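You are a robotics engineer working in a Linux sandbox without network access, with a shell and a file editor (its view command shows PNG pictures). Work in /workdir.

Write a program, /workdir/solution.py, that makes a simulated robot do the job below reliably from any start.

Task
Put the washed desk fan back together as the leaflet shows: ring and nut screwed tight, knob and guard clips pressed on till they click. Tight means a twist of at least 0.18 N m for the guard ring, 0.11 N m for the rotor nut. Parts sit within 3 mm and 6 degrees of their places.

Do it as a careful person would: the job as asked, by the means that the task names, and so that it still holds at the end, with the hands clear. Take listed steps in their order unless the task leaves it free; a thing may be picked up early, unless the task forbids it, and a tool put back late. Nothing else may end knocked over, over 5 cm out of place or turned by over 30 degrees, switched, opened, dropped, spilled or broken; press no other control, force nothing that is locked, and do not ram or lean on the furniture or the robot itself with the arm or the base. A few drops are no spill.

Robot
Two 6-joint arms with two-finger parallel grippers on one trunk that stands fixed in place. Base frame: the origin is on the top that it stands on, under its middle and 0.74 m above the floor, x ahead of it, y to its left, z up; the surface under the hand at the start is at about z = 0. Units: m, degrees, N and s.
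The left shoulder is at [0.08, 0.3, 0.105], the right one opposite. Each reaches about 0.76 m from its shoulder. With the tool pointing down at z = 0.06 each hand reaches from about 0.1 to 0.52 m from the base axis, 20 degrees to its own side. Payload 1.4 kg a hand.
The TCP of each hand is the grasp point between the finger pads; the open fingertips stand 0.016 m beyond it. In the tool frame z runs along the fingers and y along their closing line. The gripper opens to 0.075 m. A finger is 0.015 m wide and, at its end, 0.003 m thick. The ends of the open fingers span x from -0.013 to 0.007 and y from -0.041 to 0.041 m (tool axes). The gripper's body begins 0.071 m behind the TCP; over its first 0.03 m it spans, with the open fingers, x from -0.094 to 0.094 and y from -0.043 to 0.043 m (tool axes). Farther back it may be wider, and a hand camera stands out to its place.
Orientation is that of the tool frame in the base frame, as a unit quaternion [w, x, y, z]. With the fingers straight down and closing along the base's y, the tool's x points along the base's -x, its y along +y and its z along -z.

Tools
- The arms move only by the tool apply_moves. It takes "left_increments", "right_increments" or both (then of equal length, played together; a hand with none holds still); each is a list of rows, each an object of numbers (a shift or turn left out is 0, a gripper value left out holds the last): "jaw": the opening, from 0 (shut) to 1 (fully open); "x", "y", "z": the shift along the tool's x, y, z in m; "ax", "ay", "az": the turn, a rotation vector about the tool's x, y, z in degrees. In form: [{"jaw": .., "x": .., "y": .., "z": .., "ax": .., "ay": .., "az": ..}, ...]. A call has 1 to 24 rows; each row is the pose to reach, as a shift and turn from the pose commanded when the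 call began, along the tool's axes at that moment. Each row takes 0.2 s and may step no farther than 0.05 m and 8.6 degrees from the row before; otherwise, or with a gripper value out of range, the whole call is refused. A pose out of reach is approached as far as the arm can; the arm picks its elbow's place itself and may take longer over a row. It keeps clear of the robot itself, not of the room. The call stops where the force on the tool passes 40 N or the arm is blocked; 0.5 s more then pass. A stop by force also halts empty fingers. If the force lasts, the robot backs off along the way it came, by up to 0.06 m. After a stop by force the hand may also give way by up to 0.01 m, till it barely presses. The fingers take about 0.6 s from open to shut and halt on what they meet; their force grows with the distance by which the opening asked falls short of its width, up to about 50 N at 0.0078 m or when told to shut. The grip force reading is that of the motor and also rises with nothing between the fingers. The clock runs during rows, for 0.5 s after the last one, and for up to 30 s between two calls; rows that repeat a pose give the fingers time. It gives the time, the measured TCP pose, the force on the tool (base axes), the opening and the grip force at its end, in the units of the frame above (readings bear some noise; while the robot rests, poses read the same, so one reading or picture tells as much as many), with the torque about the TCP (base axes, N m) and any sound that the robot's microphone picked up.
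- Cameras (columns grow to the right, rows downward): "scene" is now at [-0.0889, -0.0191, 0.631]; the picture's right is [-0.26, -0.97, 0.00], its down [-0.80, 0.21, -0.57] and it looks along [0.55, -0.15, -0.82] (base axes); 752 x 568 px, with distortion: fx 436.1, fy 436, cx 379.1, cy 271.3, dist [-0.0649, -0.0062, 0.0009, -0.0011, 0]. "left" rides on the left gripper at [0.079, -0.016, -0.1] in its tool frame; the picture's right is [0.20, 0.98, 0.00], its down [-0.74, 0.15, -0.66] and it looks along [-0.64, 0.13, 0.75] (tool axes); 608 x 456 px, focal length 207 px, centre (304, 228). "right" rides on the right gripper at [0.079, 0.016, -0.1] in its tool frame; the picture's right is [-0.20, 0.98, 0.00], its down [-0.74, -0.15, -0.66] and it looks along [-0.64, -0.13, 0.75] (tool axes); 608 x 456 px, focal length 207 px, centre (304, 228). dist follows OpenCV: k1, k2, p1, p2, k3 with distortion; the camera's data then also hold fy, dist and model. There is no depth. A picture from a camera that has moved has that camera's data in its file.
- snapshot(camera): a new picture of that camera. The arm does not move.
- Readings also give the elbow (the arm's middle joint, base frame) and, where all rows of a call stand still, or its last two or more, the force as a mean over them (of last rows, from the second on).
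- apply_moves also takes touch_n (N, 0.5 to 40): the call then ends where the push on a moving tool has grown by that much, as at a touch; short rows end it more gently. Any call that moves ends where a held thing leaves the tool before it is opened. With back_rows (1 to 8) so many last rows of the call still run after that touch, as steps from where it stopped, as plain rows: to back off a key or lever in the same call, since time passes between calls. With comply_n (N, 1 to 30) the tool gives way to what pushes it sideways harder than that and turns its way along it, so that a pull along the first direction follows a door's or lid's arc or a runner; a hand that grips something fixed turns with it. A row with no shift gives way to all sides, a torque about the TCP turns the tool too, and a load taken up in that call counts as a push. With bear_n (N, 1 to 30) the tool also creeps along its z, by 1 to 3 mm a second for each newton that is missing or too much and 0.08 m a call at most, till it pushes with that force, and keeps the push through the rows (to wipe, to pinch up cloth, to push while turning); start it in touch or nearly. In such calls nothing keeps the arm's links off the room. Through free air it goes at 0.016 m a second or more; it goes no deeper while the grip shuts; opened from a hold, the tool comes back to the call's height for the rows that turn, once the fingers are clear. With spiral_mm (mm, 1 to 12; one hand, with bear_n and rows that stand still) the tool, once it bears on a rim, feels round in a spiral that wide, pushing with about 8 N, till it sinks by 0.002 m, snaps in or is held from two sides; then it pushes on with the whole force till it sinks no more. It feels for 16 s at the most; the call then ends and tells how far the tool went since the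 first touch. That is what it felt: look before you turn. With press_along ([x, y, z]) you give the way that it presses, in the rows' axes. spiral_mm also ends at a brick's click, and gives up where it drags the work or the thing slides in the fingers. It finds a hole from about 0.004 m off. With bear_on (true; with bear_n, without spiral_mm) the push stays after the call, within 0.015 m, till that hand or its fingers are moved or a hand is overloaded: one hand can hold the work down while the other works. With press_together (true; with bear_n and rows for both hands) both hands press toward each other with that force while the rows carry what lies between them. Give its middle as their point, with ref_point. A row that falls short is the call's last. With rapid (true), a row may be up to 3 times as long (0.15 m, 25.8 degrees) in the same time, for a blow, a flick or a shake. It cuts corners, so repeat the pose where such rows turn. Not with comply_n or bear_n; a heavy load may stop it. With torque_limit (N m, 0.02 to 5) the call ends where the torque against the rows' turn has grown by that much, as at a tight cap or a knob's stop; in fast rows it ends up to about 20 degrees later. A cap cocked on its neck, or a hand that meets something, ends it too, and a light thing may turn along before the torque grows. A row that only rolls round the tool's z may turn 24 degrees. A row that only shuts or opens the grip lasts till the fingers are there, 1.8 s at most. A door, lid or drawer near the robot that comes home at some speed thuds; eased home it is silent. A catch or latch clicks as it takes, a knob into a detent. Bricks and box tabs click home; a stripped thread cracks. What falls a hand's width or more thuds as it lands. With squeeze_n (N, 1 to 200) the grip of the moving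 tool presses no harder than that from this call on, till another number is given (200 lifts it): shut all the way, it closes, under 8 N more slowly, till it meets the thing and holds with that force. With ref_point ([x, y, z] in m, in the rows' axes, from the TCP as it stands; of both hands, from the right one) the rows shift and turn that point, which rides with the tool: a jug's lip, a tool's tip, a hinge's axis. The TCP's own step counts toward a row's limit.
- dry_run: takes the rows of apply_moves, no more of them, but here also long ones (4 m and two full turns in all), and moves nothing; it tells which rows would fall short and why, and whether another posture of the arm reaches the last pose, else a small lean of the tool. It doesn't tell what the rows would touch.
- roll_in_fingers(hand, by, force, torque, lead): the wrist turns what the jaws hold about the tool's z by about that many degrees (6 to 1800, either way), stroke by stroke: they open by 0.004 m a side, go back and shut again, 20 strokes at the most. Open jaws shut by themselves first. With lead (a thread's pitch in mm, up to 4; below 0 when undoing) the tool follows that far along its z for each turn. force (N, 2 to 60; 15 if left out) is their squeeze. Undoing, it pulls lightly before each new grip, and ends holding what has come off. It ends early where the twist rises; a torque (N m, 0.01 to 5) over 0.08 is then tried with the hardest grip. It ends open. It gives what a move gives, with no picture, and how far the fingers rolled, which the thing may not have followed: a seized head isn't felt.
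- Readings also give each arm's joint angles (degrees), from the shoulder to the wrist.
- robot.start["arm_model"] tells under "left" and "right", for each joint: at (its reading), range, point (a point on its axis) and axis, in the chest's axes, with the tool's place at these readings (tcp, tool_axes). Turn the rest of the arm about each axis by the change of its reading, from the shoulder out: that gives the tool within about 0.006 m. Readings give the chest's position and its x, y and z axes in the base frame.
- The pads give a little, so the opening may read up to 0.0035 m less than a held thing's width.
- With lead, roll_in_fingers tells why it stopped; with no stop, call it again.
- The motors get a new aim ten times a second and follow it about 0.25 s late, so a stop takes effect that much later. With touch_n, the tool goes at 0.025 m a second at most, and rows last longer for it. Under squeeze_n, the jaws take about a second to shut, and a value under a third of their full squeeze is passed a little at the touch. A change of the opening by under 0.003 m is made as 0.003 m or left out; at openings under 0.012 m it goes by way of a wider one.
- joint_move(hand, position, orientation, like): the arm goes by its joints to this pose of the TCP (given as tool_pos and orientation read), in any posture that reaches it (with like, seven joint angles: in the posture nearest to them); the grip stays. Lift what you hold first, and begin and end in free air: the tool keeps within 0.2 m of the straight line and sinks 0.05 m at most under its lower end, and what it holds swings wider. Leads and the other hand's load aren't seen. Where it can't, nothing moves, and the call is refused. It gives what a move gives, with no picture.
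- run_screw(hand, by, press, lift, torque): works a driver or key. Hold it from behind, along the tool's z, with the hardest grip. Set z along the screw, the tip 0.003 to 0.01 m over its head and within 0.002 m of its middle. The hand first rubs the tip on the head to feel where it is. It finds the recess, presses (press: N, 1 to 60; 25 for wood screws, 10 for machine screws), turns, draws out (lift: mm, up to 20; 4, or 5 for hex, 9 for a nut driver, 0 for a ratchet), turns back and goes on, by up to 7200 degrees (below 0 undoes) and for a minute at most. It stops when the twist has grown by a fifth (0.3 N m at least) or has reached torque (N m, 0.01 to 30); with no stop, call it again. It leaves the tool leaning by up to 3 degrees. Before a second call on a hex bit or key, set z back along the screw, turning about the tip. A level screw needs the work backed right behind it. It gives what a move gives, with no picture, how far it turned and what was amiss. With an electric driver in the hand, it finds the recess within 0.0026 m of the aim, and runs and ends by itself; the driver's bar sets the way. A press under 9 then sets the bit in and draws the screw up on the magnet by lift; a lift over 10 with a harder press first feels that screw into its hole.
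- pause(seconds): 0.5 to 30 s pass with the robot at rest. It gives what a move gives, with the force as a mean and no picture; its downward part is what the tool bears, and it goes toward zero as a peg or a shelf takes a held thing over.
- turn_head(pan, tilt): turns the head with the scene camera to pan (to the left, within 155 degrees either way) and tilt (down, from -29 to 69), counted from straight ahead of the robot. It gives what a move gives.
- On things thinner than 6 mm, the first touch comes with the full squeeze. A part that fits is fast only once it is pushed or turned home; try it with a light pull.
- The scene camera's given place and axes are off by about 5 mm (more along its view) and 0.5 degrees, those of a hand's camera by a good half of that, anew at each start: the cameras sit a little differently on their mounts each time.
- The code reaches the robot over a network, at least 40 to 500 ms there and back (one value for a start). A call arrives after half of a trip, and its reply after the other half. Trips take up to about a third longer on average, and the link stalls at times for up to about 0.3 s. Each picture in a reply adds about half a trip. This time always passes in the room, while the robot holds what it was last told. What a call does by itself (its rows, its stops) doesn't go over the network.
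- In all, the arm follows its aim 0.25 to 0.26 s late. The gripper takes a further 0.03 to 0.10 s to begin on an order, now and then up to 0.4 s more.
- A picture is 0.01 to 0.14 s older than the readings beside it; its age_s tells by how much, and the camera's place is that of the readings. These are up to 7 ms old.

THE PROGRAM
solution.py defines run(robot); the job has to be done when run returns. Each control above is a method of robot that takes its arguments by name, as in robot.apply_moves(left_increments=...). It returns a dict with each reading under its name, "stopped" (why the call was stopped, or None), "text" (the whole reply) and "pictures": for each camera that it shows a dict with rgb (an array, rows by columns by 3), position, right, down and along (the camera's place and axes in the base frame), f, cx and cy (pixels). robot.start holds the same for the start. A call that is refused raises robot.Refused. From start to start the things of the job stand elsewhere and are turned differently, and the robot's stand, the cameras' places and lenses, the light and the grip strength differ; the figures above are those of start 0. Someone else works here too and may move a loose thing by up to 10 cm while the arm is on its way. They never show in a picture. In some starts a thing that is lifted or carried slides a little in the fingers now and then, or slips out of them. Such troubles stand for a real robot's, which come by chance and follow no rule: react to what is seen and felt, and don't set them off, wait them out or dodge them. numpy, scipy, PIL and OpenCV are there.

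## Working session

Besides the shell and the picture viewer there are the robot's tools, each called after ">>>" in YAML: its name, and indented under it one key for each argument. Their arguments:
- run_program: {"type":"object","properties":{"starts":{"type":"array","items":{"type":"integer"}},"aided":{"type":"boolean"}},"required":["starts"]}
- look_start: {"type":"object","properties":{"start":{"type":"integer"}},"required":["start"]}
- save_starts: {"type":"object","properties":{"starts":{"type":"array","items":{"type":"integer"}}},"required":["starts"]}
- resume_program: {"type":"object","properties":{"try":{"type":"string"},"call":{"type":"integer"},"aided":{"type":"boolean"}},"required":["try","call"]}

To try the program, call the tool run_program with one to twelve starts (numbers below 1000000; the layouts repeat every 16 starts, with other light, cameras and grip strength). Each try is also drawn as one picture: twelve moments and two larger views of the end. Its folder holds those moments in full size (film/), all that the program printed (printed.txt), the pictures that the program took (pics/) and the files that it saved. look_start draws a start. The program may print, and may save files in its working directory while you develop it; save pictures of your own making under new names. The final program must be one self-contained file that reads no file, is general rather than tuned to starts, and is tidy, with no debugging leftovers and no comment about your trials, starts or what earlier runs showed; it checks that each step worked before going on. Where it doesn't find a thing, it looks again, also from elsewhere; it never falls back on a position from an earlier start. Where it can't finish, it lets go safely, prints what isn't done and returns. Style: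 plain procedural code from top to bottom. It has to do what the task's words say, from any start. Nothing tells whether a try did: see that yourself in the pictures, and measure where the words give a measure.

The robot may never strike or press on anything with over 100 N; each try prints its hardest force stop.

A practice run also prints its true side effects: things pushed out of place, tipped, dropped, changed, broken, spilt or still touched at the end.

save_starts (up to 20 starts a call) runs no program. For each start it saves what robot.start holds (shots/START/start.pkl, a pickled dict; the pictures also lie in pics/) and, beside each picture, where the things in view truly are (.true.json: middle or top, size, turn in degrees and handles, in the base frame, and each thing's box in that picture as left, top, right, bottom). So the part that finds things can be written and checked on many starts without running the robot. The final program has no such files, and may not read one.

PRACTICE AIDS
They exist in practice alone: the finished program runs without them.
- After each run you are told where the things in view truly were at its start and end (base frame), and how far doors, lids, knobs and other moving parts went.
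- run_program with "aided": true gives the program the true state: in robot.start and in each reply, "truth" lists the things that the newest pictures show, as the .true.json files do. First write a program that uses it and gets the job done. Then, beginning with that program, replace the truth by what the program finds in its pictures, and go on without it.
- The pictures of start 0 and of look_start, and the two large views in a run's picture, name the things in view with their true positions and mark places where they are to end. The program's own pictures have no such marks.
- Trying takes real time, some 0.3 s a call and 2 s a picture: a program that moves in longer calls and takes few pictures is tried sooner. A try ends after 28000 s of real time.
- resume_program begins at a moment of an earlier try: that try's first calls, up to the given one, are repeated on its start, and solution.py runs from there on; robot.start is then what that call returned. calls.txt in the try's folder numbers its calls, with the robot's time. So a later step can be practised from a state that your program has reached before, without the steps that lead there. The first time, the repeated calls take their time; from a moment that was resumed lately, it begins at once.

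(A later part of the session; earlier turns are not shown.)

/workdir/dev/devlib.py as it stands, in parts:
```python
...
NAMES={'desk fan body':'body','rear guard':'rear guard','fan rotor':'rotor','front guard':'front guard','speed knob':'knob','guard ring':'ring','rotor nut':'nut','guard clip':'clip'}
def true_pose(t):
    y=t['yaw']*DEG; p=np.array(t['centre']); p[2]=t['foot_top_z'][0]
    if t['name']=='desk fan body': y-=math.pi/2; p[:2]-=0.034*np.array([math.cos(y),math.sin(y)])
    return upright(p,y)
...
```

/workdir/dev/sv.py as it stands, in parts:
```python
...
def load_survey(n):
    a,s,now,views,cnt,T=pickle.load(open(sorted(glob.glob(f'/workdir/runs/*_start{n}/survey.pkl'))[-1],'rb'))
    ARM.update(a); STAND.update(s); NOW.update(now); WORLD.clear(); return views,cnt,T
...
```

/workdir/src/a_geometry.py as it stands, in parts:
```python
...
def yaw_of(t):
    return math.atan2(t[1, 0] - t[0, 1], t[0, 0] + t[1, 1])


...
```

```bash
cd /workdir; ls runs; ls runs/029_start3; cat solution.py; cat dev/see.py dev/sv.py dev/t_sv.py dev/mont.py
```

```text
002_start3
003_start3
004_start3
005_start19
005_start3
005_start35
006_start3
007_start3
008_start3
009_start15
010_start15
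010_start4
011_start3
012_start3
013_start3
014_start3
015_start3
016_start3
017_start3
018_start3
019_start3
020_start3
021_start3
022_start3
023_start3
024_start3
025_start3
026_start3
027_start3
028_start3
029_start3
030_start100
030_start101
030_start102
030_start103
030_start96
030_start97
030_start98
030_start99
031_start104
031_start105
031_start106
031_start107
031_start108
031_start109
031_start110
031_start111
calls.txt
ck_clip_hover.pkl
ck_front_on.pkl
film
film.png
log.pkl
pics
printed.txt
shots.pkl
solution.py
import sys
sys.path.insert(0, '/workdir/dev')
from exp import *
def run(robot):
    begin(robot); views=[]
    for h in HANDS:
        p=tool_now(h)[:3,3]; q=posture(h,around(h,bearing(h,p),min(reach(h,p),0.42),0.25),bearing(h,p),0.3)
        drive(h,paced(h,[ARM[h]['q'],q],0.035))
    for h, s in (('left', -1), ('right', 1)):
        for az, r, z, yaw, tilt in ((0, .28, .27, 0, 30), (0, .42, .26, 35, 35), (-10, .33, .32, 45, 50), (20, .45, .30, 0, 55), (20, .30, .25, -45, 35), (40, .42, .27, -40, 40), (40, .27, .31, -10, 45), (10, .25, .26, 25, 25),(-75,.2,.26,0,30)):
            q=posture(h, around(h, s * az * DEG, r, z), s*(az+yaw) * DEG, tilt * DEG)
            if not drive(h,paced(h,[ARM[h]['q'],q],0.035),learn=True): print('stop', h, az, sound())
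            if az>-70: views.append(look(h))
    for pan in (35, -35, 0):
        call('turn_head', pan=pan, tilt=58); views.append(look('scene'))
    t0=time.time(); n=calibrate(views); print(n.astype(int), '%.1f'%(time.time()-t0))
    T=[]
    for x in LOG[-6:]:
        for t in x[1].get('truth', []):
            if not any(u['name']==t['name'] and norm(np.array(u['centre'])-t['centre'])<0.005 for u in T): T.append(t)
    pickle.dump((ARM,STAND,{k:v for k,v in NOW.items() if k!='robot'},[{k:x for k,x in v.items() if k not in('marks','looks','matches')} for v in views],n,T),open('survey.pkl','wb'))
# see.py RUN out cols [size] items...   item: d<k> = drawn overlay k, r<k> = raw crop of drawn k, or call number of a shot
import sys; sys.path.insert(0,'/workdir/dev')
from devlib import *
import mont
def overlay(view, things, others=(), size=500, pad=14, span=3, box=None, marks=True):
    S=blockers(view,list(things)+list(others)); TR=[traces(view,t,S) for t in things]; TR=[t for t in TR if len(t['points'])]
    if not TR: return cv2.resize(view['rgb'][::-1,::-1],(size,size*3//4))
    P=np.vstack([t['pixels'] for t in TR]); lo,hi=P.min(0)-pad,P.max(0)+pad; c=(lo+hi)/2; w=max((hi-lo).max(),70)
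    if box is not None: c=project(view,box[0]); w=box[1]
    s=size/w; M=np.array([[s,0,size/2-c[0]*s],[0,s,size/2-c[1]*s]])
    if view['name']!='scene': M=np.array([[-s,0,size/2+c[0]*s],[0,-s,size/2+c[1]*s]])
    im=cv2.warpAffine(view['rgb'],M,(size,size),flags=cv2.INTER_CUBIC)
    for t in TR if marks else []:
        off,cl=find_edges(view,t,span)
        for p,n,o,c_ in zip(t['pixels'],t['normals'],off,cl):
            a=M@[*p,1]; b=M@[*(p+n*o),1]
            if c_>0.15: cv2.line(im,tuple((a*16).astype(int)),tuple((b*16).astype(int)),(255,0,255),1,cv2.LINE_AA,4)
            cv2.circle(im,tuple((a*16).astype(int)),18,(0,0,255) if c_>0.15 else (255,0,0),-1,cv2.LINE_AA,4)
    return im
def load(run):
    a,h,S,D=pickle.load(open(glob.glob(f'/workdir/runs/{run}*/shots.pkl')[0],'rb')); ARM.update(a); STAND.update(h); return {v['i']:v for v in S},D
if __name__=='__main__':
    S,D=load(sys.argv[1]); size=int(sys.argv[3]); ims=[]
    for a in sys.argv[4:]:
        if a[0] in 'dr':
            v,t,o,tag=D[int(a[1:])]; ims.append(mont.lab(overlay(v,t,o,size,marks=a[0]=='d'),f"{a} #{v['i']} {tag}"))
        else:
            k,*c=a.split(','); v=S[int(k)]; im=v['rgb'] if v['name']=='scene' else v['rgb'][::-1,::-1]
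            if c: im=mont.crop(np.ascontiguousarray(im),int(c[0]),int(c[1]),int(c[2]),int(c[2]),size/int(c[2]))
            else: im=cv2.resize(im,(size,size*3//4),interpolation=cv2.INTER_AREA)
            ims.append(mont.lab(im,k))
    mont.mont(ims,int(sys.argv[2]),'a')
import sys; sys.path.insert(0,'/workdir/dev')
from devlib import *
import mont
def load_survey(n):
    a,s,now,views,cnt,T=pickle.load(open(sorted(glob.glob(f'/workdir/runs/*_start{n}/survey.pkl'))[-1],'rb'))
    ARM.update(a); STAND.update(s); NOW.update(now); WORLD.clear(); return views,cnt,T
if __name__=='__main__':
    ims=[]
    for n in range(96,112):
        V,c,T=load_survey(n); ims.append(mont.lab(cv2.resize(V[-1]['rgb'],(470,355),interpolation=cv2.INTER_AREA),str(n)))
    mont.mont(ims,4,'a')
import sys; sys.path.insert(0,'dev')
from sv import *
for n in (map(int,sys.argv[1:]) if sys.argv[1:] else range(96,112)):
    V,c,T=load_survey(n); t0=time.time()
    views=[V[k] for k in (0,4,7,8,12,15,18)]
    for v in views: v['maps']=colour_maps(v)
    out=[]
    for kind in list(LOOKS)+['clip']*4:
        it,m=spot_part(views,kind)
        if it is None: continue
        tt=[true_pose(t) for t in T if NAMES.get(t['name'])==kind]
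        if tt:
            tp=min(tt,key=lambda p:norm(p[:2,3]-it['pose'][:2,3])); d=norm(tp[:2,3]-it['pose'][:2,3])*1e3; f=SHAPES[kind]['folds']
            out.append('%s %.2f %.0f%s%s'%(kind[:5],m,d,'/%.0f'%(wrap(yaw_of(tp)-yaw_of(it['pose']),2*math.pi/f)/DEG) if f else '','' if abs(tp[2,3]-it['pose'][2,3])<0.0035 else '!z'))
        else: out.append('%s %.2f ?'%(kind[:5],m))
        claim(views,it)
    print(n,'%.0fs'%(time.time()-t0),' | '.join(out))
import sys, pickle, numpy as np, cv2
from PIL import Image
def load(run): return pickle.load(open(f'/workdir/runs/{run}/log.pkl','rb'))
def pic(L,i):
    p=L[i][1]['pictures']; return list(p.values())[0]
def mont(ims, cols, out):
    h=max(i.shape[0] for i in ims); w=max(i.shape[1] for i in ims)
    rows=(len(ims)+cols-1)//cols
    A=np.zeros((rows*h,cols*w,3),np.uint8)
    for k,i in enumerate(ims): A[k//cols*h:k//cols*h+i.shape[0],k%cols*w:k%cols*w+i.shape[1]]=i
    Image.fromarray(A).save('/workdir/v/'+out+'.png')
def lab(im,t):
    im=np.ascontiguousarray(im); cv2.putText(im,str(t),(4,16),0,0.55,(255,255,0),2); return im
def crop(im,cx,cy,w,h,s):
    M=np.array([[s,0,-(cx-w/2+.5)*s+s-.5],[0,s,-(cy-h/2+.5)*s+s-.5]],float)
    return cv2.warpAffine(im,M,(int(w*s),int(h*s)),flags=cv2.INTER_CUBIC)
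if __name__=='__main__':
    L=load(sys.argv[1]); idx=[int(a) for a in sys.argv[4:]]
    mont([lab(pic(L,i)['rgb'][::-1,::-1] if pic(L,i)['rgb'].shape[0]<500 else pic(L,i)['rgb'].copy(),i) for i in idx],int(sys.argv[3]),sys.argv[2])
```

```bash
cd /workdir; for r in 018 021 023 026 027 029 030; do echo "=== $r"; cat runs/${r}_start3/printed.txt | cut -c1-220 | head -40; done
```

```text
=== 018
 fit look d1 rear guard (371.8 379.4 5.9 | -0.0 0.2 -179.1) f0.81 n1879
 choose rear guard score 1.14 tilt 28 rel -9 -22 ease 1.00 1.00
 fit above d2 rear guard (371.9 379.8 6.1 | 0.2 0.0 -179.1) f0.75 n872
 take (True, True, True) gap 4.3 57.9 grip err [4.91 1.93 0.74]
True True
 meas high d4 rel (-0.9 -1.6 182.7 | 0.3 0.8 -90.9) f 0.30 0.36 n 1923 dgrip [-0.4   0.27  2.  ] sd [0.1  0.2  0.15] sway [array([-0.2, -2.1, -1.3])]
 meas collar d6 rel (-1.4 -1.2 124.3 | -0.7 1.4 -90.1) f 0.34 0.45 n 1802 dgrip [0.54 0.68 1.29] sd [0.09 0.17 0.13] sway [array([-1. , -1.1,  2.5])]
 meas collar d8 rel (0.7 0.2 125.1 | -0.2 1.1 -92.0) f 0.40 0.51 n 1785 dgrip [0.97 0.54 0.34] sd [0.07 0.17 0.12] sway [array([ 0. , -0.5,  2.8])]
 meas boss d10 rel (-0.2 -0.9 110.2 | 0.3 1.5 -90.8) f 0.60 0.42 n 1648 dgrip [1.3  0.6  0.66] sd [0.07 0.16 0.11] sway [array([2.1, 0.5, 5.7])]
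 meas boss d12 rel (-1.2 -0.3 110.5 | 0.4 2.6 -90.3) f 0.67 0.45 n 1653 dgrip [0.54 0.79 1.21] sd [0.06 0.14 0.09] sway [array([-1.1,  0.8,  2.2])]
CK rear_hover call 243 t=369.5
 meas down d14 rel (0.1 0.3 105.4 | 0.5 -0.1 -89.8) f 0.67 0.51 n 1604 dgrip [-0.19 -0.44 -0.59] sd [0.06 0.14 0.09] sway [array([-0.3,  0.9,  1.5])]
 fit after d16 rear guard (262.4 -11.9 105.5 | -0.2 0.2 95.0) f0.72 n1640; body (261.4 -12.0 -0.2 | -0.2 0.7 -176.5) f0.53 n704
(0.3 0.3 105.8 | 0.1 0.5 -88.5)
  truth: body (265.0 -13.2 0.0 | -0.0 0.0 -177.0) tilt 0; rear guard (265.0 -13.0 105.0 | -0.0 0.0 95.0) tilt 0
CK rear_on call 251 t=376.3
=== 021
[  0.02  -0.57 114.35]  body z0.0 yaw -86 ring z115.0 yaw -125
[{'name': 'guard ring', 'centre': [0.265, -0.013, 0.121], 'size': [0.042, 0.042, 0.012], 'yaw': -125.0, 'tilt': 0, 'foot_top_z': [0.115, 0.127]}]
-35 [  0.63  -0.24 113.66] -0.07 [-0.6, 0.3, 4.1] [-0.02  1.44  0.4   0.95 -0.2  -0.87]  
-70 [  0.23  -0.56 113.39] -0.03 [-1.8, 1.7, 3.4] [ 0.11  1.62  0.13  0.99 -0.04 -0.67]  body z0.0 yaw -86 ring z114.0 yaw 166
back [  0.65  -0.17 114.27]
0.0415 6.3 [  0.84   0.55 113.83]
-105 [  0.64  -0.27 113.11] -0.07 [0.7, -2.6, 3.7] [-0.04  0.54  0.98  0.39 -0.09 -0.6 ]  
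-140 [  0.82  -0.24 112.49] -0.07 [-0.6, -0.5, 2.9] [ 0.01  0.53  0.93  0.5  -0.06 -0.82]  
-175 [  0.45  -0.16 112.1 ] -0.10 [-0.2, 0.4, 4.4] [ 0.11  1.15  0.7   0.67  0.1  -0.58]  
-210 [  0.43  -0.22 111.44] -0.08 [0.0, -0.3, 4.5] [ 0.09  0.96  0.86  0.32  0.05 -0.43]  body z0.0 yaw -86 ring z113.0 yaw 25
back [  0.23   0.1  112.59]
0.0425 7.6 [ -0.86   0.28 112.71]
-245 [ -0.69   0.53 111.84] -0.05 [2.5, -2.8, 4.9] [ 0.01  0.56  0.92  0.69 -0.36 -1.01]  
-280 [  0.17   1.25 111.39] -0.04 [-0.8, 2.5, 1.2] [ 0.03  0.51  0.95  0.84  0.12 -0.45]  
-315 [  0.63   1.41 110.7 ] -0.10 [-2.0, 1.9, 1.9] [ 0.18  1.29  0.45  1.2   0.5  -0.67]  
-350 [  0.99   0.64 110.09] -0.04 [-2.0, 1.3, 2.4] [ 0.05  0.99  0.77  0.54  0.24 -0.64]  body z0.0 yaw -86 ring z112.0 yaw -115
back [  0.4    0.3  111.77]
0.0422 7.0 [ -0.63   0.01 111.36]
-385 [ -0.32   0.61 110.36] -0.07 [-0.3, 1.1, 2.1] [-0.1   0.49  0.95  0.65 -0.43 -0.91]  
-420 [  0.1    1.03 109.99] -0.05 [-0.1, -0.1, 2.2] [ 0.03  0.76  0.55  1.19 -0.   -0.76]  
-455 [  0.62   1.2  109.39] -0.09 [-0.8, 0.2, 2.9] [ 0.1   1.22  0.51  1.12  0.29 -0.75]  
-490 [  1.27   0.41 108.68] -0.06 [-0.4, 1.4, 2.8] [-0.05  1.38  0.19  1.05  0.07 -0.85]  body z0.0 yaw -86 ring z111.0 yaw 108
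back [  0.38  -0.25 110.18]
0.0418 6.9 [  0.23   0.11 109.77]
-525 [  0.42  -0.07 109.02] -0.05 [0.9, -2.1, 4.8] [-0.09  0.2   1.32  0.09 -0.31 -0.99]  
-560 [  0.18  -0.41 108.76] -0.08 [-0.1, -1.1, 2.7] [ 0.11  0.54  0.86  0.61  0.01 -0.59]  
-595 [  0.58  -0.17 108.1 ] -0.08 [-1.6, 1.0, 4.3] [ 0.09  1.22  0.5   0.86  0.09 -0.64]  
-630 [  0.76  -0.4  107.26] -0.07 [-1.2, 0.2, 2.3] [ 0.06  0.79  0.95  0.2   0.05 -0.62]  body z0.0 yaw -86 ring z110.0 yaw -33
back [  0.51  -0.13 108.52]
0.0425 5.4 [  0.11  -0.23 108.19]
-640 [  0.23  -0.4  107.94] -0.10 [0.1, -0.9, 3.5] [-0.14  0.35  1.13  0.09 -0.29 -0.92]  body z0.0 yaw -86 ring z110.0 yaw -43
-650 [  0.57  -0.28 107.47] -0.05 [0.2, -2.1, 3.0] [-0.08  0.24  1.19  0.08 -0.17 -0.88]  body z0.0 yaw -86 ring z110.0 yaw -52
-660 [  0.63  -0.05 107.25] -0.05 [0.0, -1.2, 3.0] [-0.01  0.4   0.94  0.43 -0.19 -0.77]  body z0.0 yaw -86 ring z110.0 yaw -62
-670 [  0.57  -0.28 107.09] -0.04 [1.7, -2.3, 5.4] [-0.11  0.14  1.29  0.09 -0.23 -0.92]  body z0.0 yaw -86 ring z109.0 yaw -72
-680 [ -0.21  -0.67 106.94] -0.10 [-2.5, 2.6, -0.3] [-0.11  0.01  1.45 -0.01 -0.29 -0.89]  body z0.0 yaw -86 ring z109.0 yaw -82
-690 [  0.43  -0.42 106.84] -0.05 [-1.9, 2.2, 0.9] [-0.23  0.35  0.99  0.45 -0.42 -0.78]  body z0.0 yaw -86 ring z109.0 yaw -92
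-700 [  0.77  -0.26 106.92] -0.02 [0.3, -0.5, -0.1] [-0.17  0.26  0.13  1.28 -0.21 -0.72]  body z0.0 yaw -86 ring z109.0 yaw -102
-710 [  0.4   -0.25 106.69] -0.11 [-0.6, 1.4, 0.4] [-0.14  0.3   0.03  1.43 -0.29 -0.97]  body z0.0 yaw -86 ring z109.0 yaw -112
-720 [  0.1   -0.44 106.28] -0.01 [-0.6, 0.6, 3.0] [-0.1   0.98  0.7   0.7  -0.21 -0.59]  body z0.0 yaw -86 ring z109.0 yaw -122
-730 [  0.15  -2.14 105.76] -0.07 [-1.5, 0.4, 3.1] [ 0.09  1.2   0.31  0.71 -0.28 -0.53]  body z0.0 yaw -86 ring z109.0 yaw -124
=== 023
-0.46 body z0.0 yaw -90 ring z109.0 yaw -129
 fit body d1 body (262.6 -11.1 -0.0 | -0.1 0.5 -179.3) f0.55 n2428
  truth: body (266.0 -13.0 0.0 | -0.0 0.0 -180.0) tilt 0
CK ring_on call 365 t=574.5
 fit look d3 rotor (302.9 -277.8 6.6 | -0.2 -0.1 -53.8) f0.88 n772
 choose rotor score 1.18 tilt 24 rel 1 6 ease 1.00 1.00
 fit above d4 rotor (302.2 -278.5 6.7 | -0.0 -0.0 -53.7) f0.77 n445
 take (True, True, True) gap 34.4 57.1 grip err [-0.98 -0.77 -0.6 ]
True True
 meas hover d6 rel (2.1 -2.2 179.2 | 0.2 -0.5 -179.7) f 0.67 0.60 n 534 dgrip [-0.3   0.91  0.97] sd [0.11 0.11 0.11] sway [array([ 0.6, -0.6, -0.1])]
 meas hover d8 rel (0.6 0.7 174.0 | -0.1 0.5 -179.8) f 0.66 0.60 n 536 dgrip [ 0.03 -0.05 -0.1 ] sd [0.11 0.1  0.11] sway [array([ 0.4, -0.5, -0.4])]
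 meas hover d10 rel (0.6 0.7 174.0 | -0.2 0.5 -179.7) f 0.67 0.59 n 537 dgrip [-0.01 -0.01  0.01] sd [0.11 0.1  0.11] sway [array([ 0.4, -0.5, -0.4])]
CK rotor_hover call 390 t=614.6
  truth: body (266.0 -13.0 0.0 | -0.0 0.0 -180.0) tilt 0; rotor (266.0 -13.0 172.0 | -0.0 0.0 0.0) tilt 1
off (0, 0) 0 at [-0.28 -0.22] -> [-0.18 -0.08] z 156.7 yaw 180.2 [-1.1, -1.8, -1.0] 
off (1.5, 0) 4 at [1.54 2.44] -> [0.27 1.27] z 158.7 yaw 180.1 [0.3, -0.3, 0.0] 
off (-1.5, 0) 4 at [-1.56 -0.47] -> [-0.09  0.76] z 156.0 yaw 179.6 [-1.3, -1.1, -0.1] 
off (0, 1.5) 4 at [0.01 2.6 ] -> [-0.23  1.39] z 155.6 yaw 179.3 [-2.1, -1.7, -1.3] 
off (0, -1.5) 4 at [ 0.21 -1.67] -> [ 0.26 -0.39] z 156.6 yaw 180.5 [-2.6, -2.1, -1.5] 
off (2.5, 0) 4 at [ 1.15 -0.42] -> [ 0.83 -0.13] z 155.0 yaw 178.6 [-1.8, -1.7, -0.5] 
off (0, 2.5) 1 at [-0.73  2.21] -> [-0.44  0.71] z 157.3 yaw 180.4 [0.1, 0.8, 0.7] 
off (-2.5, 0) 4 at [-2.71 -0.59] -> [-4.47 -1.93] z 167.7 yaw 180.6 [-1.2, -0.7, 5.1] 
off (0, -2.5) 4 at [-1.04 -2.84] -> [-2.64 -4.52] z 167.7 yaw 180.0 [-2.9, -2.8, 3.0] 
=== 026
[  0.    -0.6  163.56]  nut z164.0 yaw -85
-60 [ -0.17  -1.24 163.66] -0.03 [-0.41]  body z0.0 yaw -90 rotor z125.0 yaw 0 nut z164.0 yaw -145
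-120 [  0.24   0.17 162.06] -0.06 [-0.49]  
-180 [  0.17  -0.47 161.83] -0.07 [-0.47]  body z0.0 yaw -90 rotor z125.0 yaw 0 nut z163.0 yaw 94
-240 [ -0.21  -0.07 160.98] -0.07 [-0.61]  
-300 [  0.45  -0.51 160.73] -0.02 [-0.48]  body z0.0 yaw -90 rotor z125.0 yaw 0 nut z163.0 yaw -25
-360 [ -0.28  -0.4  160.07] -0.06 [-0.2]  
-420 [  0.02  -1.01 159.75] -0.03 [-0.51]  body z0.0 yaw -90 rotor z125.0 yaw 0 nut z162.0 yaw -145
-480 [ -0.43  -0.24 159.47] -0.08 [-0.49]  
-540 [  0.11  -0.72 158.84] -0.06 [-0.58]  body z0.0 yaw -90 rotor z125.0 yaw 0 nut z162.0 yaw 95
-600 [ -0.4   -0.48 159.45] -0.09 [-0.3]  
-660 [ -0.02  -0.83 159.35] -0.07 [-0.46]  body z0.0 yaw -90 rotor z125.0 yaw 0 nut z162.0 yaw -25
-720 [ -0.44   0.08 159.6 ] -0.07 [-0.36]  
-780 [  0.34  -0.38 159.24] -0.07 [-0.1]  body z0.0 yaw -90 rotor z125.0 yaw 0 nut z161.0 yaw -146
-840 [  0.02  -0.4  159.41] -0.06 [-0.59]  
-900 [  0.63  -0.67 158.84] -0.02 [-0.53]  body z0.0 yaw -90 rotor z125.0 yaw 0 nut z161.0 yaw 95
-960 [ -0.26  -0.87 157.94] -0.06 [-0.4]  
-1020 [ -0.16  -1.1  157.69] -0.05 [-0.19]  body z0.0 yaw -90 rotor z125.0 yaw 0 nut z160.0 yaw -25
-1080 [ -0.42  -0.2  158.1 ] -0.08 [-0.28]  
-1140 [  0.02  -0.83 157.5 ] -0.05 [-0.59]  body z0.0 yaw -90 rotor z125.0 yaw 0 nut z160.0 yaw -145
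-1200 [ -0.49  -0.84 156.56] -0.08 [-0.62]  
-1260 [ -0.21  -1.26 156.03] -0.04 [0.04]  body z0.0 yaw -90 rotor z125.0 yaw 0 nut z159.0 yaw 94
-1320 [ -0.22  -0.94 156.4 ] -0.04 [-0.42]  
-1380 [ -0.24  -1.36 156.32] -0.04 [-0.21]  body z0.0 yaw -90 rotor z125.0 yaw -1 nut z159.0 yaw -26
-1440 [ -0.57  -0.36 155.67] -0.05 [-0.13]  
-1500 [  0.17  -0.73 155.14] -0.02 [-0.6]  body z0.0 yaw -90 rotor z126.0 yaw -1 nut z159.0 yaw -146
-1560 [ -0.32  -0.68 155.17] -0.05 [-0.19]  
-1620 [ -0.22  -0.82 154.97] -0.09 [-0.2]  body z0.0 yaw -90 rotor z126.0 yaw -1 nut z158.0 yaw 95
-1680 [ -0.63  -0.79 155.08] -0.09 [-0.2]  
-1740 [ -0.09  -1.2  154.75] -0.08 [-0.46]  body z0.0 yaw -90 rotor z125.0 yaw -1 nut z158.0 yaw -25
-1800 [  0.04  -1.75 154.28] -0.07 [-0.37]  
-1860 [ -0.7   -2.08 154.14] -0.05 [0.22]  body z0.0 yaw -90 rotor z125.0 yaw -1 nut z157.0 yaw -145
-1920 [  0.09  -0.67 153.26] -0.07 [-0.63]  
-1980 [  0.04  -1.37 153.16] -0.05 [-0.51]  body z0.0 yaw -90 rotor z125.0 yaw -1 nut z157.0 yaw 95
-2040 [ -0.39  -0.33 153.56] -0.09 [-0.62]  
-2100 [  0.03  -0.85 153.14] -0.08 [-0.29]  body z0.0 yaw -90 rotor z125.0 yaw -1 nut z157.0 yaw -25
-2160 [ -0.13  -0.87 153.42] -0.25 [-1.48]  
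body z0.0 yaw -90 rotor z125.0 yaw -1 nut z156.0 yaw -84
CK nut_seat call 555 t=973.0
=== 027
-1.5 hand -1.6 -0.29 [-2.2, 0.5, -0.7] [-0.04 -0.19  0.55  0.4  -0.64 -1.35]  w -0.27 body z0.0 yaw -90 rotor z125.0 yaw -1 nut z156.0 yaw -85
-3.0 hand -2.3 -0.39 [-0.8, -1.6, 0.0] [-0.11 -0.13  0.48  0.4  -1.   -2.08]  w -0.43 body z0.0 yaw -90 rotor z125.0 yaw -1 nut z156.0 yaw -86
-4.5 hand -3.7 -0.41 [-2.2, 0.4, 0.5] [-0.05 -0.07  0.46  0.27 -0.95 -2.14]  w -0.42 body z0.0 yaw -91 rotor z125.0 yaw -3 nut z156.0 yaw -87
-6.0 hand -4.9 -0.43 [-1.9, -0.1, -0.2] [ 0.06 -0.04  0.44  0.24 -0.92 -2.39]  w -0.45 body z0.0 yaw -92 rotor z125.0 yaw -3 nut z156.0 yaw -88
-7.5 hand -6.4 -0.44 [-2.1, -0.1, -0.9] [ 0.13 -0.03  0.4   0.2  -0.85 -2.32]  w -0.42 body z0.0 yaw -93 rotor z125.0 yaw -5 nut z156.0 yaw -89
-9.0 hand -7.9 -0.44 [-4.5, 3.3, -0.6] [ 0.09 -0.02  0.37  0.15 -1.01 -2.27]  w -0.43 body z0.0 yaw -94 rotor z125.0 yaw -6 nut z156.0 yaw -90
-10.5 hand -9.2 -0.39 [-1.5, 1.7, -0.2] [-0.04 -0.05  0.44  0.02 -1.32 -2.6 ]  w -0.51 body z0.0 yaw -95 rotor z125.0 yaw -7 nut z156.0 yaw -91
-12.0 hand -10.6 -0.44 [-2.1, 1.8, 0.0] [-0.02  0.    0.38  0.04 -1.37 -2.64]  w -0.52 body z0.0 yaw -96 rotor z125.0 yaw -8 nut z156.0 yaw -92
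-13.5 hand -12.1 -0.45 [-0.4, -1.2, 2.1] [ 0.08  0.08  0.31  0.06 -1.3  -2.53]  w -0.50 body z0.0 yaw -97 rotor z125.0 yaw -9 nut z156.0 yaw -93
-15.0 hand -13.3 -0.48 [-1.1, 1.2, -0.2] [ 0.15  0.01  0.4   0.   -1.31 -2.78]  w -0.52 body z0.0 yaw -98 rotor z125.0 yaw -10 nut z156.0 yaw -94
-16.5 hand -15.0 -0.47 [-0.4, -0.1, -0.2] [ 0.25  0.07  0.29  0.09 -1.27 -2.43]  w -0.46 body z0.0 yaw -99 rotor z126.0 yaw -11 nut z156.0 yaw -95
-18.0 hand -16.4 -0.50 [-1.1, -0.7, 1.6] [ 0.28  0.18  0.15  0.21 -1.35 -2.57]  w -0.52 body z0.0 yaw -100 rotor z126.0 yaw -12 nut z156.0 yaw -96
 fit body d1 body (265.9 -6.5 -0.1 | -0.2 0.3 -178.9) f0.44 n2121
  truth: body (268.5 -7.9 0.0 | -0.0 0.0 170.0) tilt 0
CK nut_on call 587 t=1003.8
=== 029
 meas hover d1 rel (1.0 1.2 171.6 | -0.3 -0.1 -177.5) f 0.64 0.49 n 1138 dgrip [ 0.01  0.01 -0.01] sd [0.05 0.05 0.06] sway [array([ 0.9, -0.7, -0.4])]
[ -0.04  -0.55 156.59]
True [ -0.24  -1.37 153.36] [2.3, 0.9, 2.6]  body z0.0 yaw -100 front guard z153.0 yaw -9
front guard z153.0 yaw -9
CK front_on call 632 t=1077.0
 fit look d3 clip (463.0 -309.2 6.0 | 0.1 0.3 118.8) f0.95 n82
 choose clip score 0.10 tilt 36 rel 0 51 ease 1.00 0.11
 fit above d4 clip (463.0 -308.6 6.1 | 0.1 0.2 118.8) f0.95 n44
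 take (True, True, True) gap 13.0 56.3 grip err [ 0.7   0.3  -0.09]
True True
 meas hover d6 rel (-72.5 70.9 178.7 | -0.2 -0.5 38.5) f 0.74 0.60 n 30 dgrip [-0.39  0.    0.24] sd [0.36 0.86 0.36] sway [array([ 0.4, -2.7,  0.1])]
 meas hover d8 rel (-72.9 70.5 172.7 | -1.5 0.5 37.6) f 0.87 0.57 n 30 dgrip [-0.11  0.    0.06] sd [0.32 0.73 0.31] sway [array([-0.1, -2.5,  1.1])]
 meas hover d10 rel (-72.3 70.6 172.8 | -1.7 0.1 37.1) f 0.86 0.57 n 30 dgrip [ 0.05  0.07 -0.15] sd [0.32 0.74 0.31] sway [array([-0.8, -2.2,  0.9])]
CK clip_hover call 658 t=1118.7
  truth: clip (202.0 264.0 -3.0 | -0.0 0.0 85.0) tilt 87; clip (329.0 165.0 5.0 | -0.0 0.0 155.0) tilt 0; clip (327.0 -90.0 172.0 | -0.0 0.0 -150.0) tilt 1; clip (327.0 -431.0 5.0 | -0.0 0.0 -129.0) tilt 0
off (0, 0) 0 at [-0.13 -0.1 ] -> [-0.87 -0.96] z 158.4 yaw -322.9 [-3.4, -1.6, 0.9] 
off (1.5, 0) 4 at [2.11 0.63] -> [-0.53 -0.75] z 159.1 yaw -322.8 [-1.1, -0.4, 1.7] 
off (-1.5, 0) 4 at [-2.88 -0.56] -> [-4.76 -2.61] z 166.5 yaw -322.7 [-3.0, -2.2, 4.3] 
off (0, 1.5) 4 at [-0.7  1.7] -> [-1.6  -0.23] z 158.8 yaw -324.2 [-3.9, -0.7, 1.5] 
off (0, -1.5) 4 at [ 0.17 -2.17] -> [-0.2  -3.92] z 166.7 yaw -323.3 [-3.0, -1.2, 4.4] 
off (2.5, 0) 2 at [1.95 1.9 ] -> [-0.64  0.43] z 159.3 yaw -323.5 [-3.0, -1.1, 0.0] 
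off (0, 2.5) 1 at [0.12 1.93] -> [-1.31  0.92] z 159.1 yaw -323.5 [-1.6, -2.1, 1.3] 
off (-2.5, 0) 1 at [-2.19 -0.46] -> [-2.84 -1.58] z 166.9 yaw -323.3 [-2.7, -1.9, 3.1] 
off (0, -2.5) 1 at [-0.24 -1.52] -> [-1.01 -2.49] z 167.1 yaw -322.7 [-3.4, -1.2, 3.7] 
 meas hover d30 rel (-75.1 67.8 172.8 | -1.5 0.6 37.5) f 0.81 0.55 n 32 dgrip [ 0.33  0.14 -0.53] sd [0.29 0.99 0.36] sway [array([-1.8, -1.8,  0.4])]
[-74.04  69.49 165.91]
8 [-73.88  73.14 159.07] [-2.3, 0.1, 2.5]  body z0.0 yaw -100 clip z-3.0 yaw 85 clip z5.0 yaw 155 clip z158.0 yaw -150 clip z5.0 yaw -129
11 [-74.29  73.45 157.96] [-0.6, -0.1, 9.2]  body z0.0 yaw -100 clip z-3.0 yaw 85 clip z5.0 yaw 155 clip z158.0 yaw -150 clip z5.0 yaw -129
14 [-74.09  73.94 157.27] [1.0, 0.7, 14.0]  body z0.0 yaw -100 clip z-3.0 yaw 85 clip z5.0 yaw 155 clip z157.0 yaw -150 clip z5.0 yaw -129
17 [-73.93  74.08 156.57] [-2.3, -0.3, 14.4] heard: snap body z0.0 yaw -100 clip z-3.0 yaw 85 clip z5.0 yaw 155 clip z157.0 yaw -150 clip z5.0 yaw -129
  truth: body (268.5 -7.9 0.0 | -0.0 0.0 170.0) tilt 0; front guard (269.0 -7.0 153.0 | -0.0 0.0 -9.0) tilt 0; clip (202.0 264.0 -3.0 | -0.0 0.0 85.0) tilt 87; clip (329.0 165.0 5.0 | -0.0 0.0 155.0) tilt 0; clip (328.0 
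=== 030cat: runs/030_start3/printed.txt: No such file or directory
```

```bash
cd /workdir; for r in 016 017 018 020 021 022 024 025 026 028 029; do echo "=== $r"; sed -n '4,60p' runs/${r}_start3/solution.py | cut -c1-260; done
```

```text
=== 016
def run(robot):
    restore(robot, '015_start3', 'moved')
    h = 'left'; k = part('knob')
    want = bring(h, k, upright([*KNOB_PIN * MM, 0.022]), 0.032)
    align(h, want, 0.032); measure(h, 'hover')
    checkpoint('knob_hover')
    taps(h, want, 0.032, [(3, 0), (2, 0), (1.3, 0), (0.6, 0), (-3, 0), (-2, 0), (-1.3, 0), (0, 3), (0, 2), (0, 1.3), (0, -3), (0, -2), (0, -1.3), (0, 0)])
    measure(h, 'end')
    save()
=== 017
def run(robot):
    restore(robot, '016_start3', 'knob_hover')
    h = 'left'; k = part('knob'); want = upright([*KNOB_PIN * MM, 0.022])
    taps(h, want, 0.032, [(3, 0), (2, 0), (1, 0), (-3, 0), (-2, 0), (-1, 0), (0, 3), (0, 2), (0, 1), (0, -3), (0, -2), (0, -1), (0, 0)])
    align(h, want, 0.032, n=1); dip(h, k['grip'][:3, 3], 0.017); print(relpos(h))
    for f in (6, 10, 14, 18, 22, 26):
        press(h, f, f0=f - 4); print(f, relpos(h), NOW['reply'][h + '_ft_force'], sound())
    press(h, 0, f0=26); print(relpos(h)); measure(h, 'seated'); let_go(h)
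    attach(k, want); park(h); park('right'); tell('knob', 'body'); checkpoint('knob_on')
    save()
=== 018
def run(robot):
    restore(robot, '017_start3', 'knob_on')
    h = 'left'; g = part('rear guard')
    want = bring(h, g, upright([0, 0, 0.105]), 0.168, tilt=20, size=0.015)
    rel = measure(h, 'high')
    glide(h, goal_for(h, rel, raised(want, 0.023)))
    rel = measure(h, 'collar'); settle(h, goal_for(h, rel, raised(want, 0.021)), g['grip'][:3, 3], across=0.7 * MM, up=2 * MM, turn=0.7 * DEG, tries=4)
    rel = measure(h, 'collar'); glide(h, goal_for(h, rel, raised(want, 0.008)), 0.005)
    rel = measure(h, 'boss'); settle(h, goal_for(h, rel, raised(want, 0.004)), g['grip'][:3, 3], across=0.5 * MM, up=1.5 * MM, turn=0.5 * DEG, hover=0.003, tries=4)
    rel = measure(h, 'boss'); checkpoint('rear_hover')
    glide(h, goal_for(h, rel, raised(want, -0.003)), 0.004, learn=False)
    rel = measure(h, 'down')
    let_go(h); g['doubt'] = np.array([2 * MM] * 3 + [1 * DEG] * 3)
    refit([look(h), look('right')], [g, part('body')], 'after', srch=False, lean=2 * DEG); print(ps(inv(part('body')['pose']) @ g['pose'])); tell('rear guard', 'body')
    checkpoint('rear_on')
    save()
=== 020
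def run(robot):
    restore(robot, '018_start3', 'rear_on')
    b = part('body'); g = part('rear guard'); attach(g, upright((0, 0, 0.105), yaw_of(inv(b['pose']) @ g['pose'])))
    h = 'left'; r = part('ring'); print(park('right'), ps(b['pose']))
    ranges(h, 'ring', b['pose'] @ upright((0, 0, 0.115)))
    ranges('right', 'ring', b['pose'] @ upright((0, 0, 0.115)))
    want = bring(h, r, upright([0, 0, 0.109]), 0.168, lift=0.012, tilt=16, tilts=(16, 20), size=0.015, swing=(-60, -30, 0, 30, 60))
    rel = measure(h, 'high')
    glide(h, goal_for(h, rel, raised(want, 0.022)))
    align(h, want, 0.121); measure(h, 'hover'); checkpoint('ring_hover')
    dip(h, r['grip'][:3, 3], 0.014); print(relpos(h), sound()); measure(h, 'touch')
    c = carried(h)['pose'][:3, 3]
    for a in (30, -30, -30, -30, 30, 30):
        turn(h, c, a * DEG); print(a, relpos(h), '%.2f' % twist(h), NOW['reply'][h + '_ft_force'], lag(h), sound())
    measure(h, 'turned'); tell('ring', 'body')
    save()
=== 021
def tr(name):
    r=call('snapshot',camera='scene'); return ' '.join('%s z%.1f yaw %.0f'%(NAMES[t['name']],t['foot_top_z'][0]*1e3,t['yaw']) for t in r['truth'] if NAMES.get(t['name']) in name)
def run(robot):
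    restore(robot, '020_start3', 'ring_hover')
    b = part('body'); h = 'left'; r = part('ring')
    dip(h, r['grip'][:3, 3], 0.014); print(relpos(h), sound(), tr(('ring','body')))
    print([t for t in NOW['reply']['truth'] if t['name']=='guard ring'])
    c = carried(h)['pose'][:3, 3]; T0 = tool_now(h); a0 = 0
    total = 0
    for stroke in range(8):
        while a0 > -70:
            step = -35 if total > -620 else -10
            turn(h, c, step * DEG, T=spun(T0, c, a0 * DEG, max(total, -720) / 360 * 0.003)); a0 += step; total += step
            print(total, relpos(h), '%.2f' % twist(h), NOW['reply'][h + '_ft_force'], lag(h), sound(), tr(('ring','body')) if total < -600 or a0 <= -70 else '')
            if twist(h) < -0.15: break
        if twist(h) < -0.15: break
        set_jaw(h, 0.058); turn(h, c, 140 * DEG, push=0, T=spun(T0, c, a0 * DEG, max(total, -720) / 360 * 0.003)); a0 += 140
        print('back', relpos(h)); print(set_jaw(h, 0, 8), NOW['reply'][h + '_grip_force'], relpos(h))
    checkpoint('ring_seat')
    save()
=== 022
def run(robot):
    restore(robot, '021_start3', 'ring_seat')
    b = part('body'); h = 'left'; r = part('ring')
    c = apply(b['pose'], [0, 0, 0.109]); hd = heading_of(tool_now(h))
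    set_jaw(h, 0.058); T0 = pose(c) @ grip_on('ring', hd, 16 * DEG); glide(h, T0); settle(h, T0, PINCH, up=0.7*MM)
    print(set_jaw(h, 0, 200), NOW['reply'][h + '_grip_force'], tr('ring', 'body'), twist(h))
    T0 = tool_now(h); a = 0; q = ARM[h]['q']
    for k in range(16):
        a -= 1.5
        q2 = motor_angles(h, spun(T0, c, a * DEG), q); drive(h, [(q + q2) / 2, q2], pushes=None) if k == 0 else play({h: [ARM[h]['aim'] + (q2 - q) / 2, ARM[h]['aim'] + q2 - q]}); q = q2
        print(a, 'hand %.1f' % ((heading_of(tool_now(h)) - hd) / DEG), '%.2f' % twist(h), NOW['reply'][h + '_ft_force'], lag(h), sound(), 'w %.2f' % wrench(h)[5], tr('ring', 'body'), '%.2f' % twist(h))
    save()
=== 024
def run(robot):
    restore(robot, '023_start3', 'rotor_hover')
    b = part('body'); h = 'right'; r = part('rotor'); want = upright([0, 0, 0.126], yaw_of(inv(b['pose']) @ r['pose']))
    dip(h, r['grip'][:3, 3], 0.018); print(relpos(h))
    rel = inv(b['pose']) @ carried(h)['pose']
    print(glide(h, goal_for(h, rel, raised(want, -0.002)), stride=0.006, learn=False), relpos(h), NOW['reply'][h + '_ft_force'], sound(), tr('rotor', 'body'))
    measure(h, 'down'); let_go(h, 0.06); print(tr('rotor'))
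    refit([look(h), look('left')], [r, b], 'rotor', across=2 * MM, srch=False); attach(r, upright((0, 0, 0.126), yaw_of(inv(b['pose']) @ r['pose'])))
    park(h); park('left'); checkpoint('rotor_on')
    h = 'left'; r = part('nut')
    ranges(h, 'nut', b['pose'] @ upright((0, 0, 0.16)))
    want = bring(h, r, upright([0, 0, 0.156]), 0.168, lift=0.012, tilt=24, tilts=(24, 28), size=0.01, swing=(-60, -30, 0, 30, 60))
    align(h, want, 0.168); measure(h, 'hover'); checkpoint('nut_hover')
    dip(h, r['grip'][:3, 3], 0.014); print(relpos(h), sound(), tr('nut')); measure(h, 'touch')
    c = carried(h)['pose'][:3, 3]; T0 = tool_now(h); a0 = 0
    for a in (-4, -4, -4, 4, 4, 4, 4, 4, 4):
        turn(h, c, a * DEG, push=2, T=spun(T0, c, a0 * DEG)); a0 += a; print(a0, relpos(h), '%.2f' % twist(h), NOW['reply'][h + '_ft_force'], lag(h), sound(), tr('nut', 'rotor', 'body'))
    save()
=== 025
def run(robot):
    restore(robot, '024_start3', 'rotor_on')
    b = part('body'); h = 'left'; r = part('nut')
    want = bring(h, r, upright([0, 0, 0.156]), 0.168, lift=0.012, tilt=20, tilts=(20, 24, 28), size=0.01, swing=(-60, -30, 0, 30, 60))
    align(h, want, 0.168); measure(h, 'hover'); checkpoint('nut_hover')
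    dip(h, r['grip'][:3, 3], 0.014); print(relpos(h), sound(), tr('nut')); measure(h, 'touch')
    c = carried(h)['pose'][:3, 3]; T0 = tool_now(h); a0 = 0
    for a in (-4, -4, -4, 4, 4, 4, 4, 4, 4):
        turn(h, c, a * DEG, push=2, T=spun(T0, c, a0 * DEG)); a0 += a; print(a0, relpos(h), '%.2f' % twist(h), NOW['reply'][h + '_ft_force'], lag(h), sound(), tr('nut', 'rotor', 'body'))
    save()
=== 026
def run(robot):
    restore(robot, '025_start3', 'nut_hover')
    b = part('body'); h = 'left'; r = part('nut')
    dip(h, r['grip'][:3, 3], 0.014); print(relpos(h), sound(), tr('nut'))
    c = carried(h)['pose'][:3, 3]; T0 = tool_now(h); a0 = 0; total = 0; z = lambda: 0
    for stroke in range(22):
        while a0 > -60:
            step = -60
            turn(h, c, step * DEG, push=2, T=spun(T0, c, a0 * DEG, total / 360 * 0.0015), dz=step / 360 * 0.0015); a0 += step; total += step
            print(total, relpos(h), '%.2f' % twist(h), lag(h)[5:], sound(), tr('nut', 'rotor', 'body') if a0 <= -60 else '')
            if twist(h) < -0.2: break
        if twist(h) < -0.2: break
        set_jaw(h, 0.040); turn(h, c, 120 * DEG, push=0, T=spun(T0, c, a0 * DEG, total / 360 * 0.0015)); a0 += 120
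        set_jaw(h, 0)
    print(tr('nut', 'rotor', 'body'))
    checkpoint('nut_seat')
    save()
=== 028
def run(robot):
    restore(robot, '027_start3', 'nut_on')
    b = part('body'); b['pose'] = upright(b['pose'][:3, 3], 170 * DEG); print([(k, ps(r)) for k, r in NOW['seated']])
    h = 'right'; r = part('front guard'); gy = yaw_of(dict(NOW['seated'])['rear guard'])
    examine(h, b, tag='body', turn=2 * DEG); tell('body', 'rear guard')
    want = bring(h, r, upright([0, 0, 0.153], gy), 0.167, lift=0.02, tilt=20, size=0.09)
    align(h, want, 0.167); measure(h, 'hover'); checkpoint('front_hover'); tell('front guard', 'body', 'rear guard')
    taps(h, want, 0.167, [(0, 0), (1.5, 0), (-1.5, 0), (0, 1.5), (0, -1.5), (2.5, 0), (0, 2.5), (-2.5, 0), (0, -2.5)])
    save()
=== 029
def run(robot):
    restore(robot, '028_start3', 'front_hover')
    b = part('body'); h = 'right'; r = part('front guard'); gy = yaw_of(dict(NOW['seated'])['rear guard'])
    want = upright([0, 0, 0.153], gy - math.pi / 2)
    align(h, want, 0.167, n=1); dip(h, r['grip'][:3, 3], 0.014); print(relpos(h))
    rel = inv(b['pose']) @ carried(h)['pose']
    print(glide(h, goal_for(h, rel, raised(want, -0.003)), stride=0.006, learn=False), relpos(h), NOW['reply'][h + '_ft_force'], sound(), tr('front guard', 'body'))
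    let_go(h, 0.04); print(tr('front guard')); attach(r, want); park(h); park('left'); checkpoint('front_on')
    clips = [t for t in WORLD if t['kind'] == 'clip' and t['pose'][1, 3] < 0]
    pins = [upright([*(rot(UP * gy)[:2, :2] @ p * MM), 0.157]) for p in PINS]
    pins = sorted(pins, key=lambda p: (b['pose'] @ p)[1, 3])[:2]
    r = clips[0]
    want = bring(h, r, pins[0], 0.167, lift=0.015, tilt=16, size=0.008)
    align(h, want, 0.167); measure(h, 'hover'); checkpoint('clip_hover'); tell('clip')
    taps(h, want, 0.167, [(0, 0), (1.5, 0), (-1.5, 0), (0, 1.5), (0, -1.5), (2.5, 0), (0, 2.5), (-2.5, 0), (0, -2.5)])
    align(h, want, 0.167, n=1); dip(h, r['grip'][:3, 3], 0.016); print(relpos(h)); f0 = 4
    for f in range(8, 32, 3):
        press(h, f, 2, f0); f0 = f; print(f, relpos(h), NOW['reply'][h + '_ft_force'], sound(), tr('clip', 'body'))
        if 'snap' in sound() or 'click' in sound(): break
    let_go(h, 0.04); tell('clip', 'body', 'front guard')
    save()
```

View /workdir/start0/pics/000_scene.png

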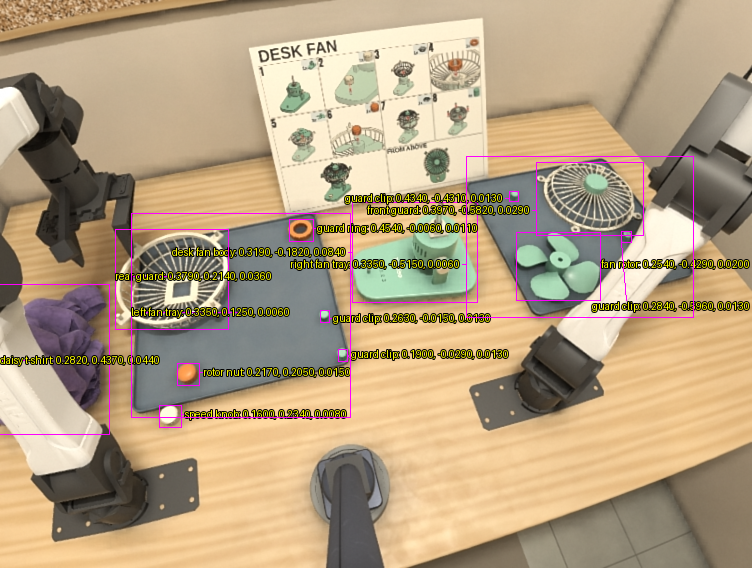

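```bash
cd /workdir; cat > dev/t_lay.py <<'E'
import sys; sys.path.insert(0,'dev')
from sv import *
for n in range(96,112):
    V,c,T=load_survey(n)
    s=''
    for t in T:
        if t['name']=='desk fan body': s='body '+'(%.0f %.0f y%.0f) '%(*true_pose(t)[:2,3]*1e3,yaw_of(true_pose(t))/DEG)+s
        elif 'tray' in t['name'] or 'shirt' in t['name'] or 'leaf' in t['name']: s+='%s(%.0f %.0f %.0fx%.0f y%.0f) '%(t['name'][:2],*np.array(t['centre'][:2])*1e3,*np.array(t['size'][:2])*1e3,t.get('yaw',0))
    print(n%16,s)
print(set(t['name'] for t in T))
E
python dev/t_lay.py
```

```text
Traceback (most recent call last):
  File "/workdir/dev/t_lay.py", line 8, in <module>
    elif 'tray' in t['name'] or 'shirt' in t['name'] or 'leaf' in t['name']: s+='%s(%.0f %.0f %.0fx%.0f y%.0f) '%(t['name'][:2],*np.array(t['centre'][:2])*1e3,*np.array(t['size'][:2])*1e3,t.get('yaw',0))
                                                                                                                                                                         ~^^^^^^^^
KeyError: 'size'
```

```bash
cd /workdir; sed -i "s/np.array(t\['size'\]\[:2\])/np.array(t.get('size',[0,0])[:2])/" dev/t_lay.py; python dev/t_lay.py; python - <<'E'
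import sys; sys.path.insert(0,'/workdir/dev')
from sv import *
V,c,T=load_survey(96)
for t in T:
    if t['name'] not in NAMES: print(t)
E
```

```text
0 body (317 -216 y87) da(282 437 0x0 y0) ri(335 -515 330x320 y-90) 
1 body (400 -100 y165) da(282 537 0x0 y0) ri(335 -415 330x320 y-90) le(335 225 330x320 y-90) 
2 body (366 -137 y10) da(332 487 0x0 y0) ri(385 -465 330x320 y-90) 
3 body (456 -52 y-180) da(332 587 0x0 y0) ri(385 -365 330x320 y-90) le(385 275 330x320 y-90) 
4 body (357 177 y-3) le(385 475 330x320 y-90) da(332 787 0x0 y0) 
5 body (446 206 y-173) le(385 475 330x320 y-90) da(332 787 0x0 y0) 
6 body (386 -87 y0) da(332 487 0x0 y0) ri(385 -465 330x320 y-90) 
7 body (444 187 y-178) le(385 475 330x320 y-90) da(332 787 0x0 y0) 
8 body (398 -58 y175) da(282 537 0x0 y0) ri(335 -415 330x320 y-90) le(335 225 330x320 y-90) 
9 body (443 -40 y-171) da(332 587 0x0 y0) ri(385 -365 330x320 y-90) le(357 294 330x320 y-83) 
10 body (457 -147 y-172) da(332 487 0x0 y0) ri(385 -465 330x320 y-90) 
11 body (362 -101 y-18) da(332 487 0x0 y0) ri(385 -465 330x320 y-90) 
12 body (461 -55 y-177) da(332 587 0x0 y0) ri(385 -365 330x320 y-90) le(374 265 330x320 y-91) 
13 body (453 201 y-178) le(385 475 330x320 y-90) da(332 787 0x0 y0) 
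14 body (449 160 y177) le(385 475 330x320 y-90) da(332 787 0x0 y0) 
15 body (388 -83 y5) da(332 587 0x0 y0) ri(376 -381 330x320 y-88) le(368 272 330x320 y-87) 
{'front guard', 'guard clip', 'guard ring', 'desk fan body', 'speed knob', 'daisy t-shirt', 'rotor nut', 'fan rotor', 'left fan tray', 'rear guard', 'right fan tray'}
{'name': 'daisy t-shirt', 'centre': [0.282, 0.437, 0.044], 'corners': [[0.207, 0.5, 0.061], [0.211, 0.347, 0.003], [0.43, 0.372, 0.007], [0.383, 0.521, 0.002]], 'top_z': 0.144, 'own_corners': [[0.29, 0.343, 0.003], [0.264, 0.447, 0.002], [0.411, 0.356, 0.012], [0.223, 0.368, 0.001]], 'lies_open': 0.12, 'neck': [0.314, 0.547, 0.005]}
{'name': 'right fan tray', 'centre': [0.335, -0.515, 0.006], 'size': [0.33, 0.32, 0.011], 'yaw': -90.0, 'tilt': 0, 'foot_top_z': [0.0, 0.011]}
```

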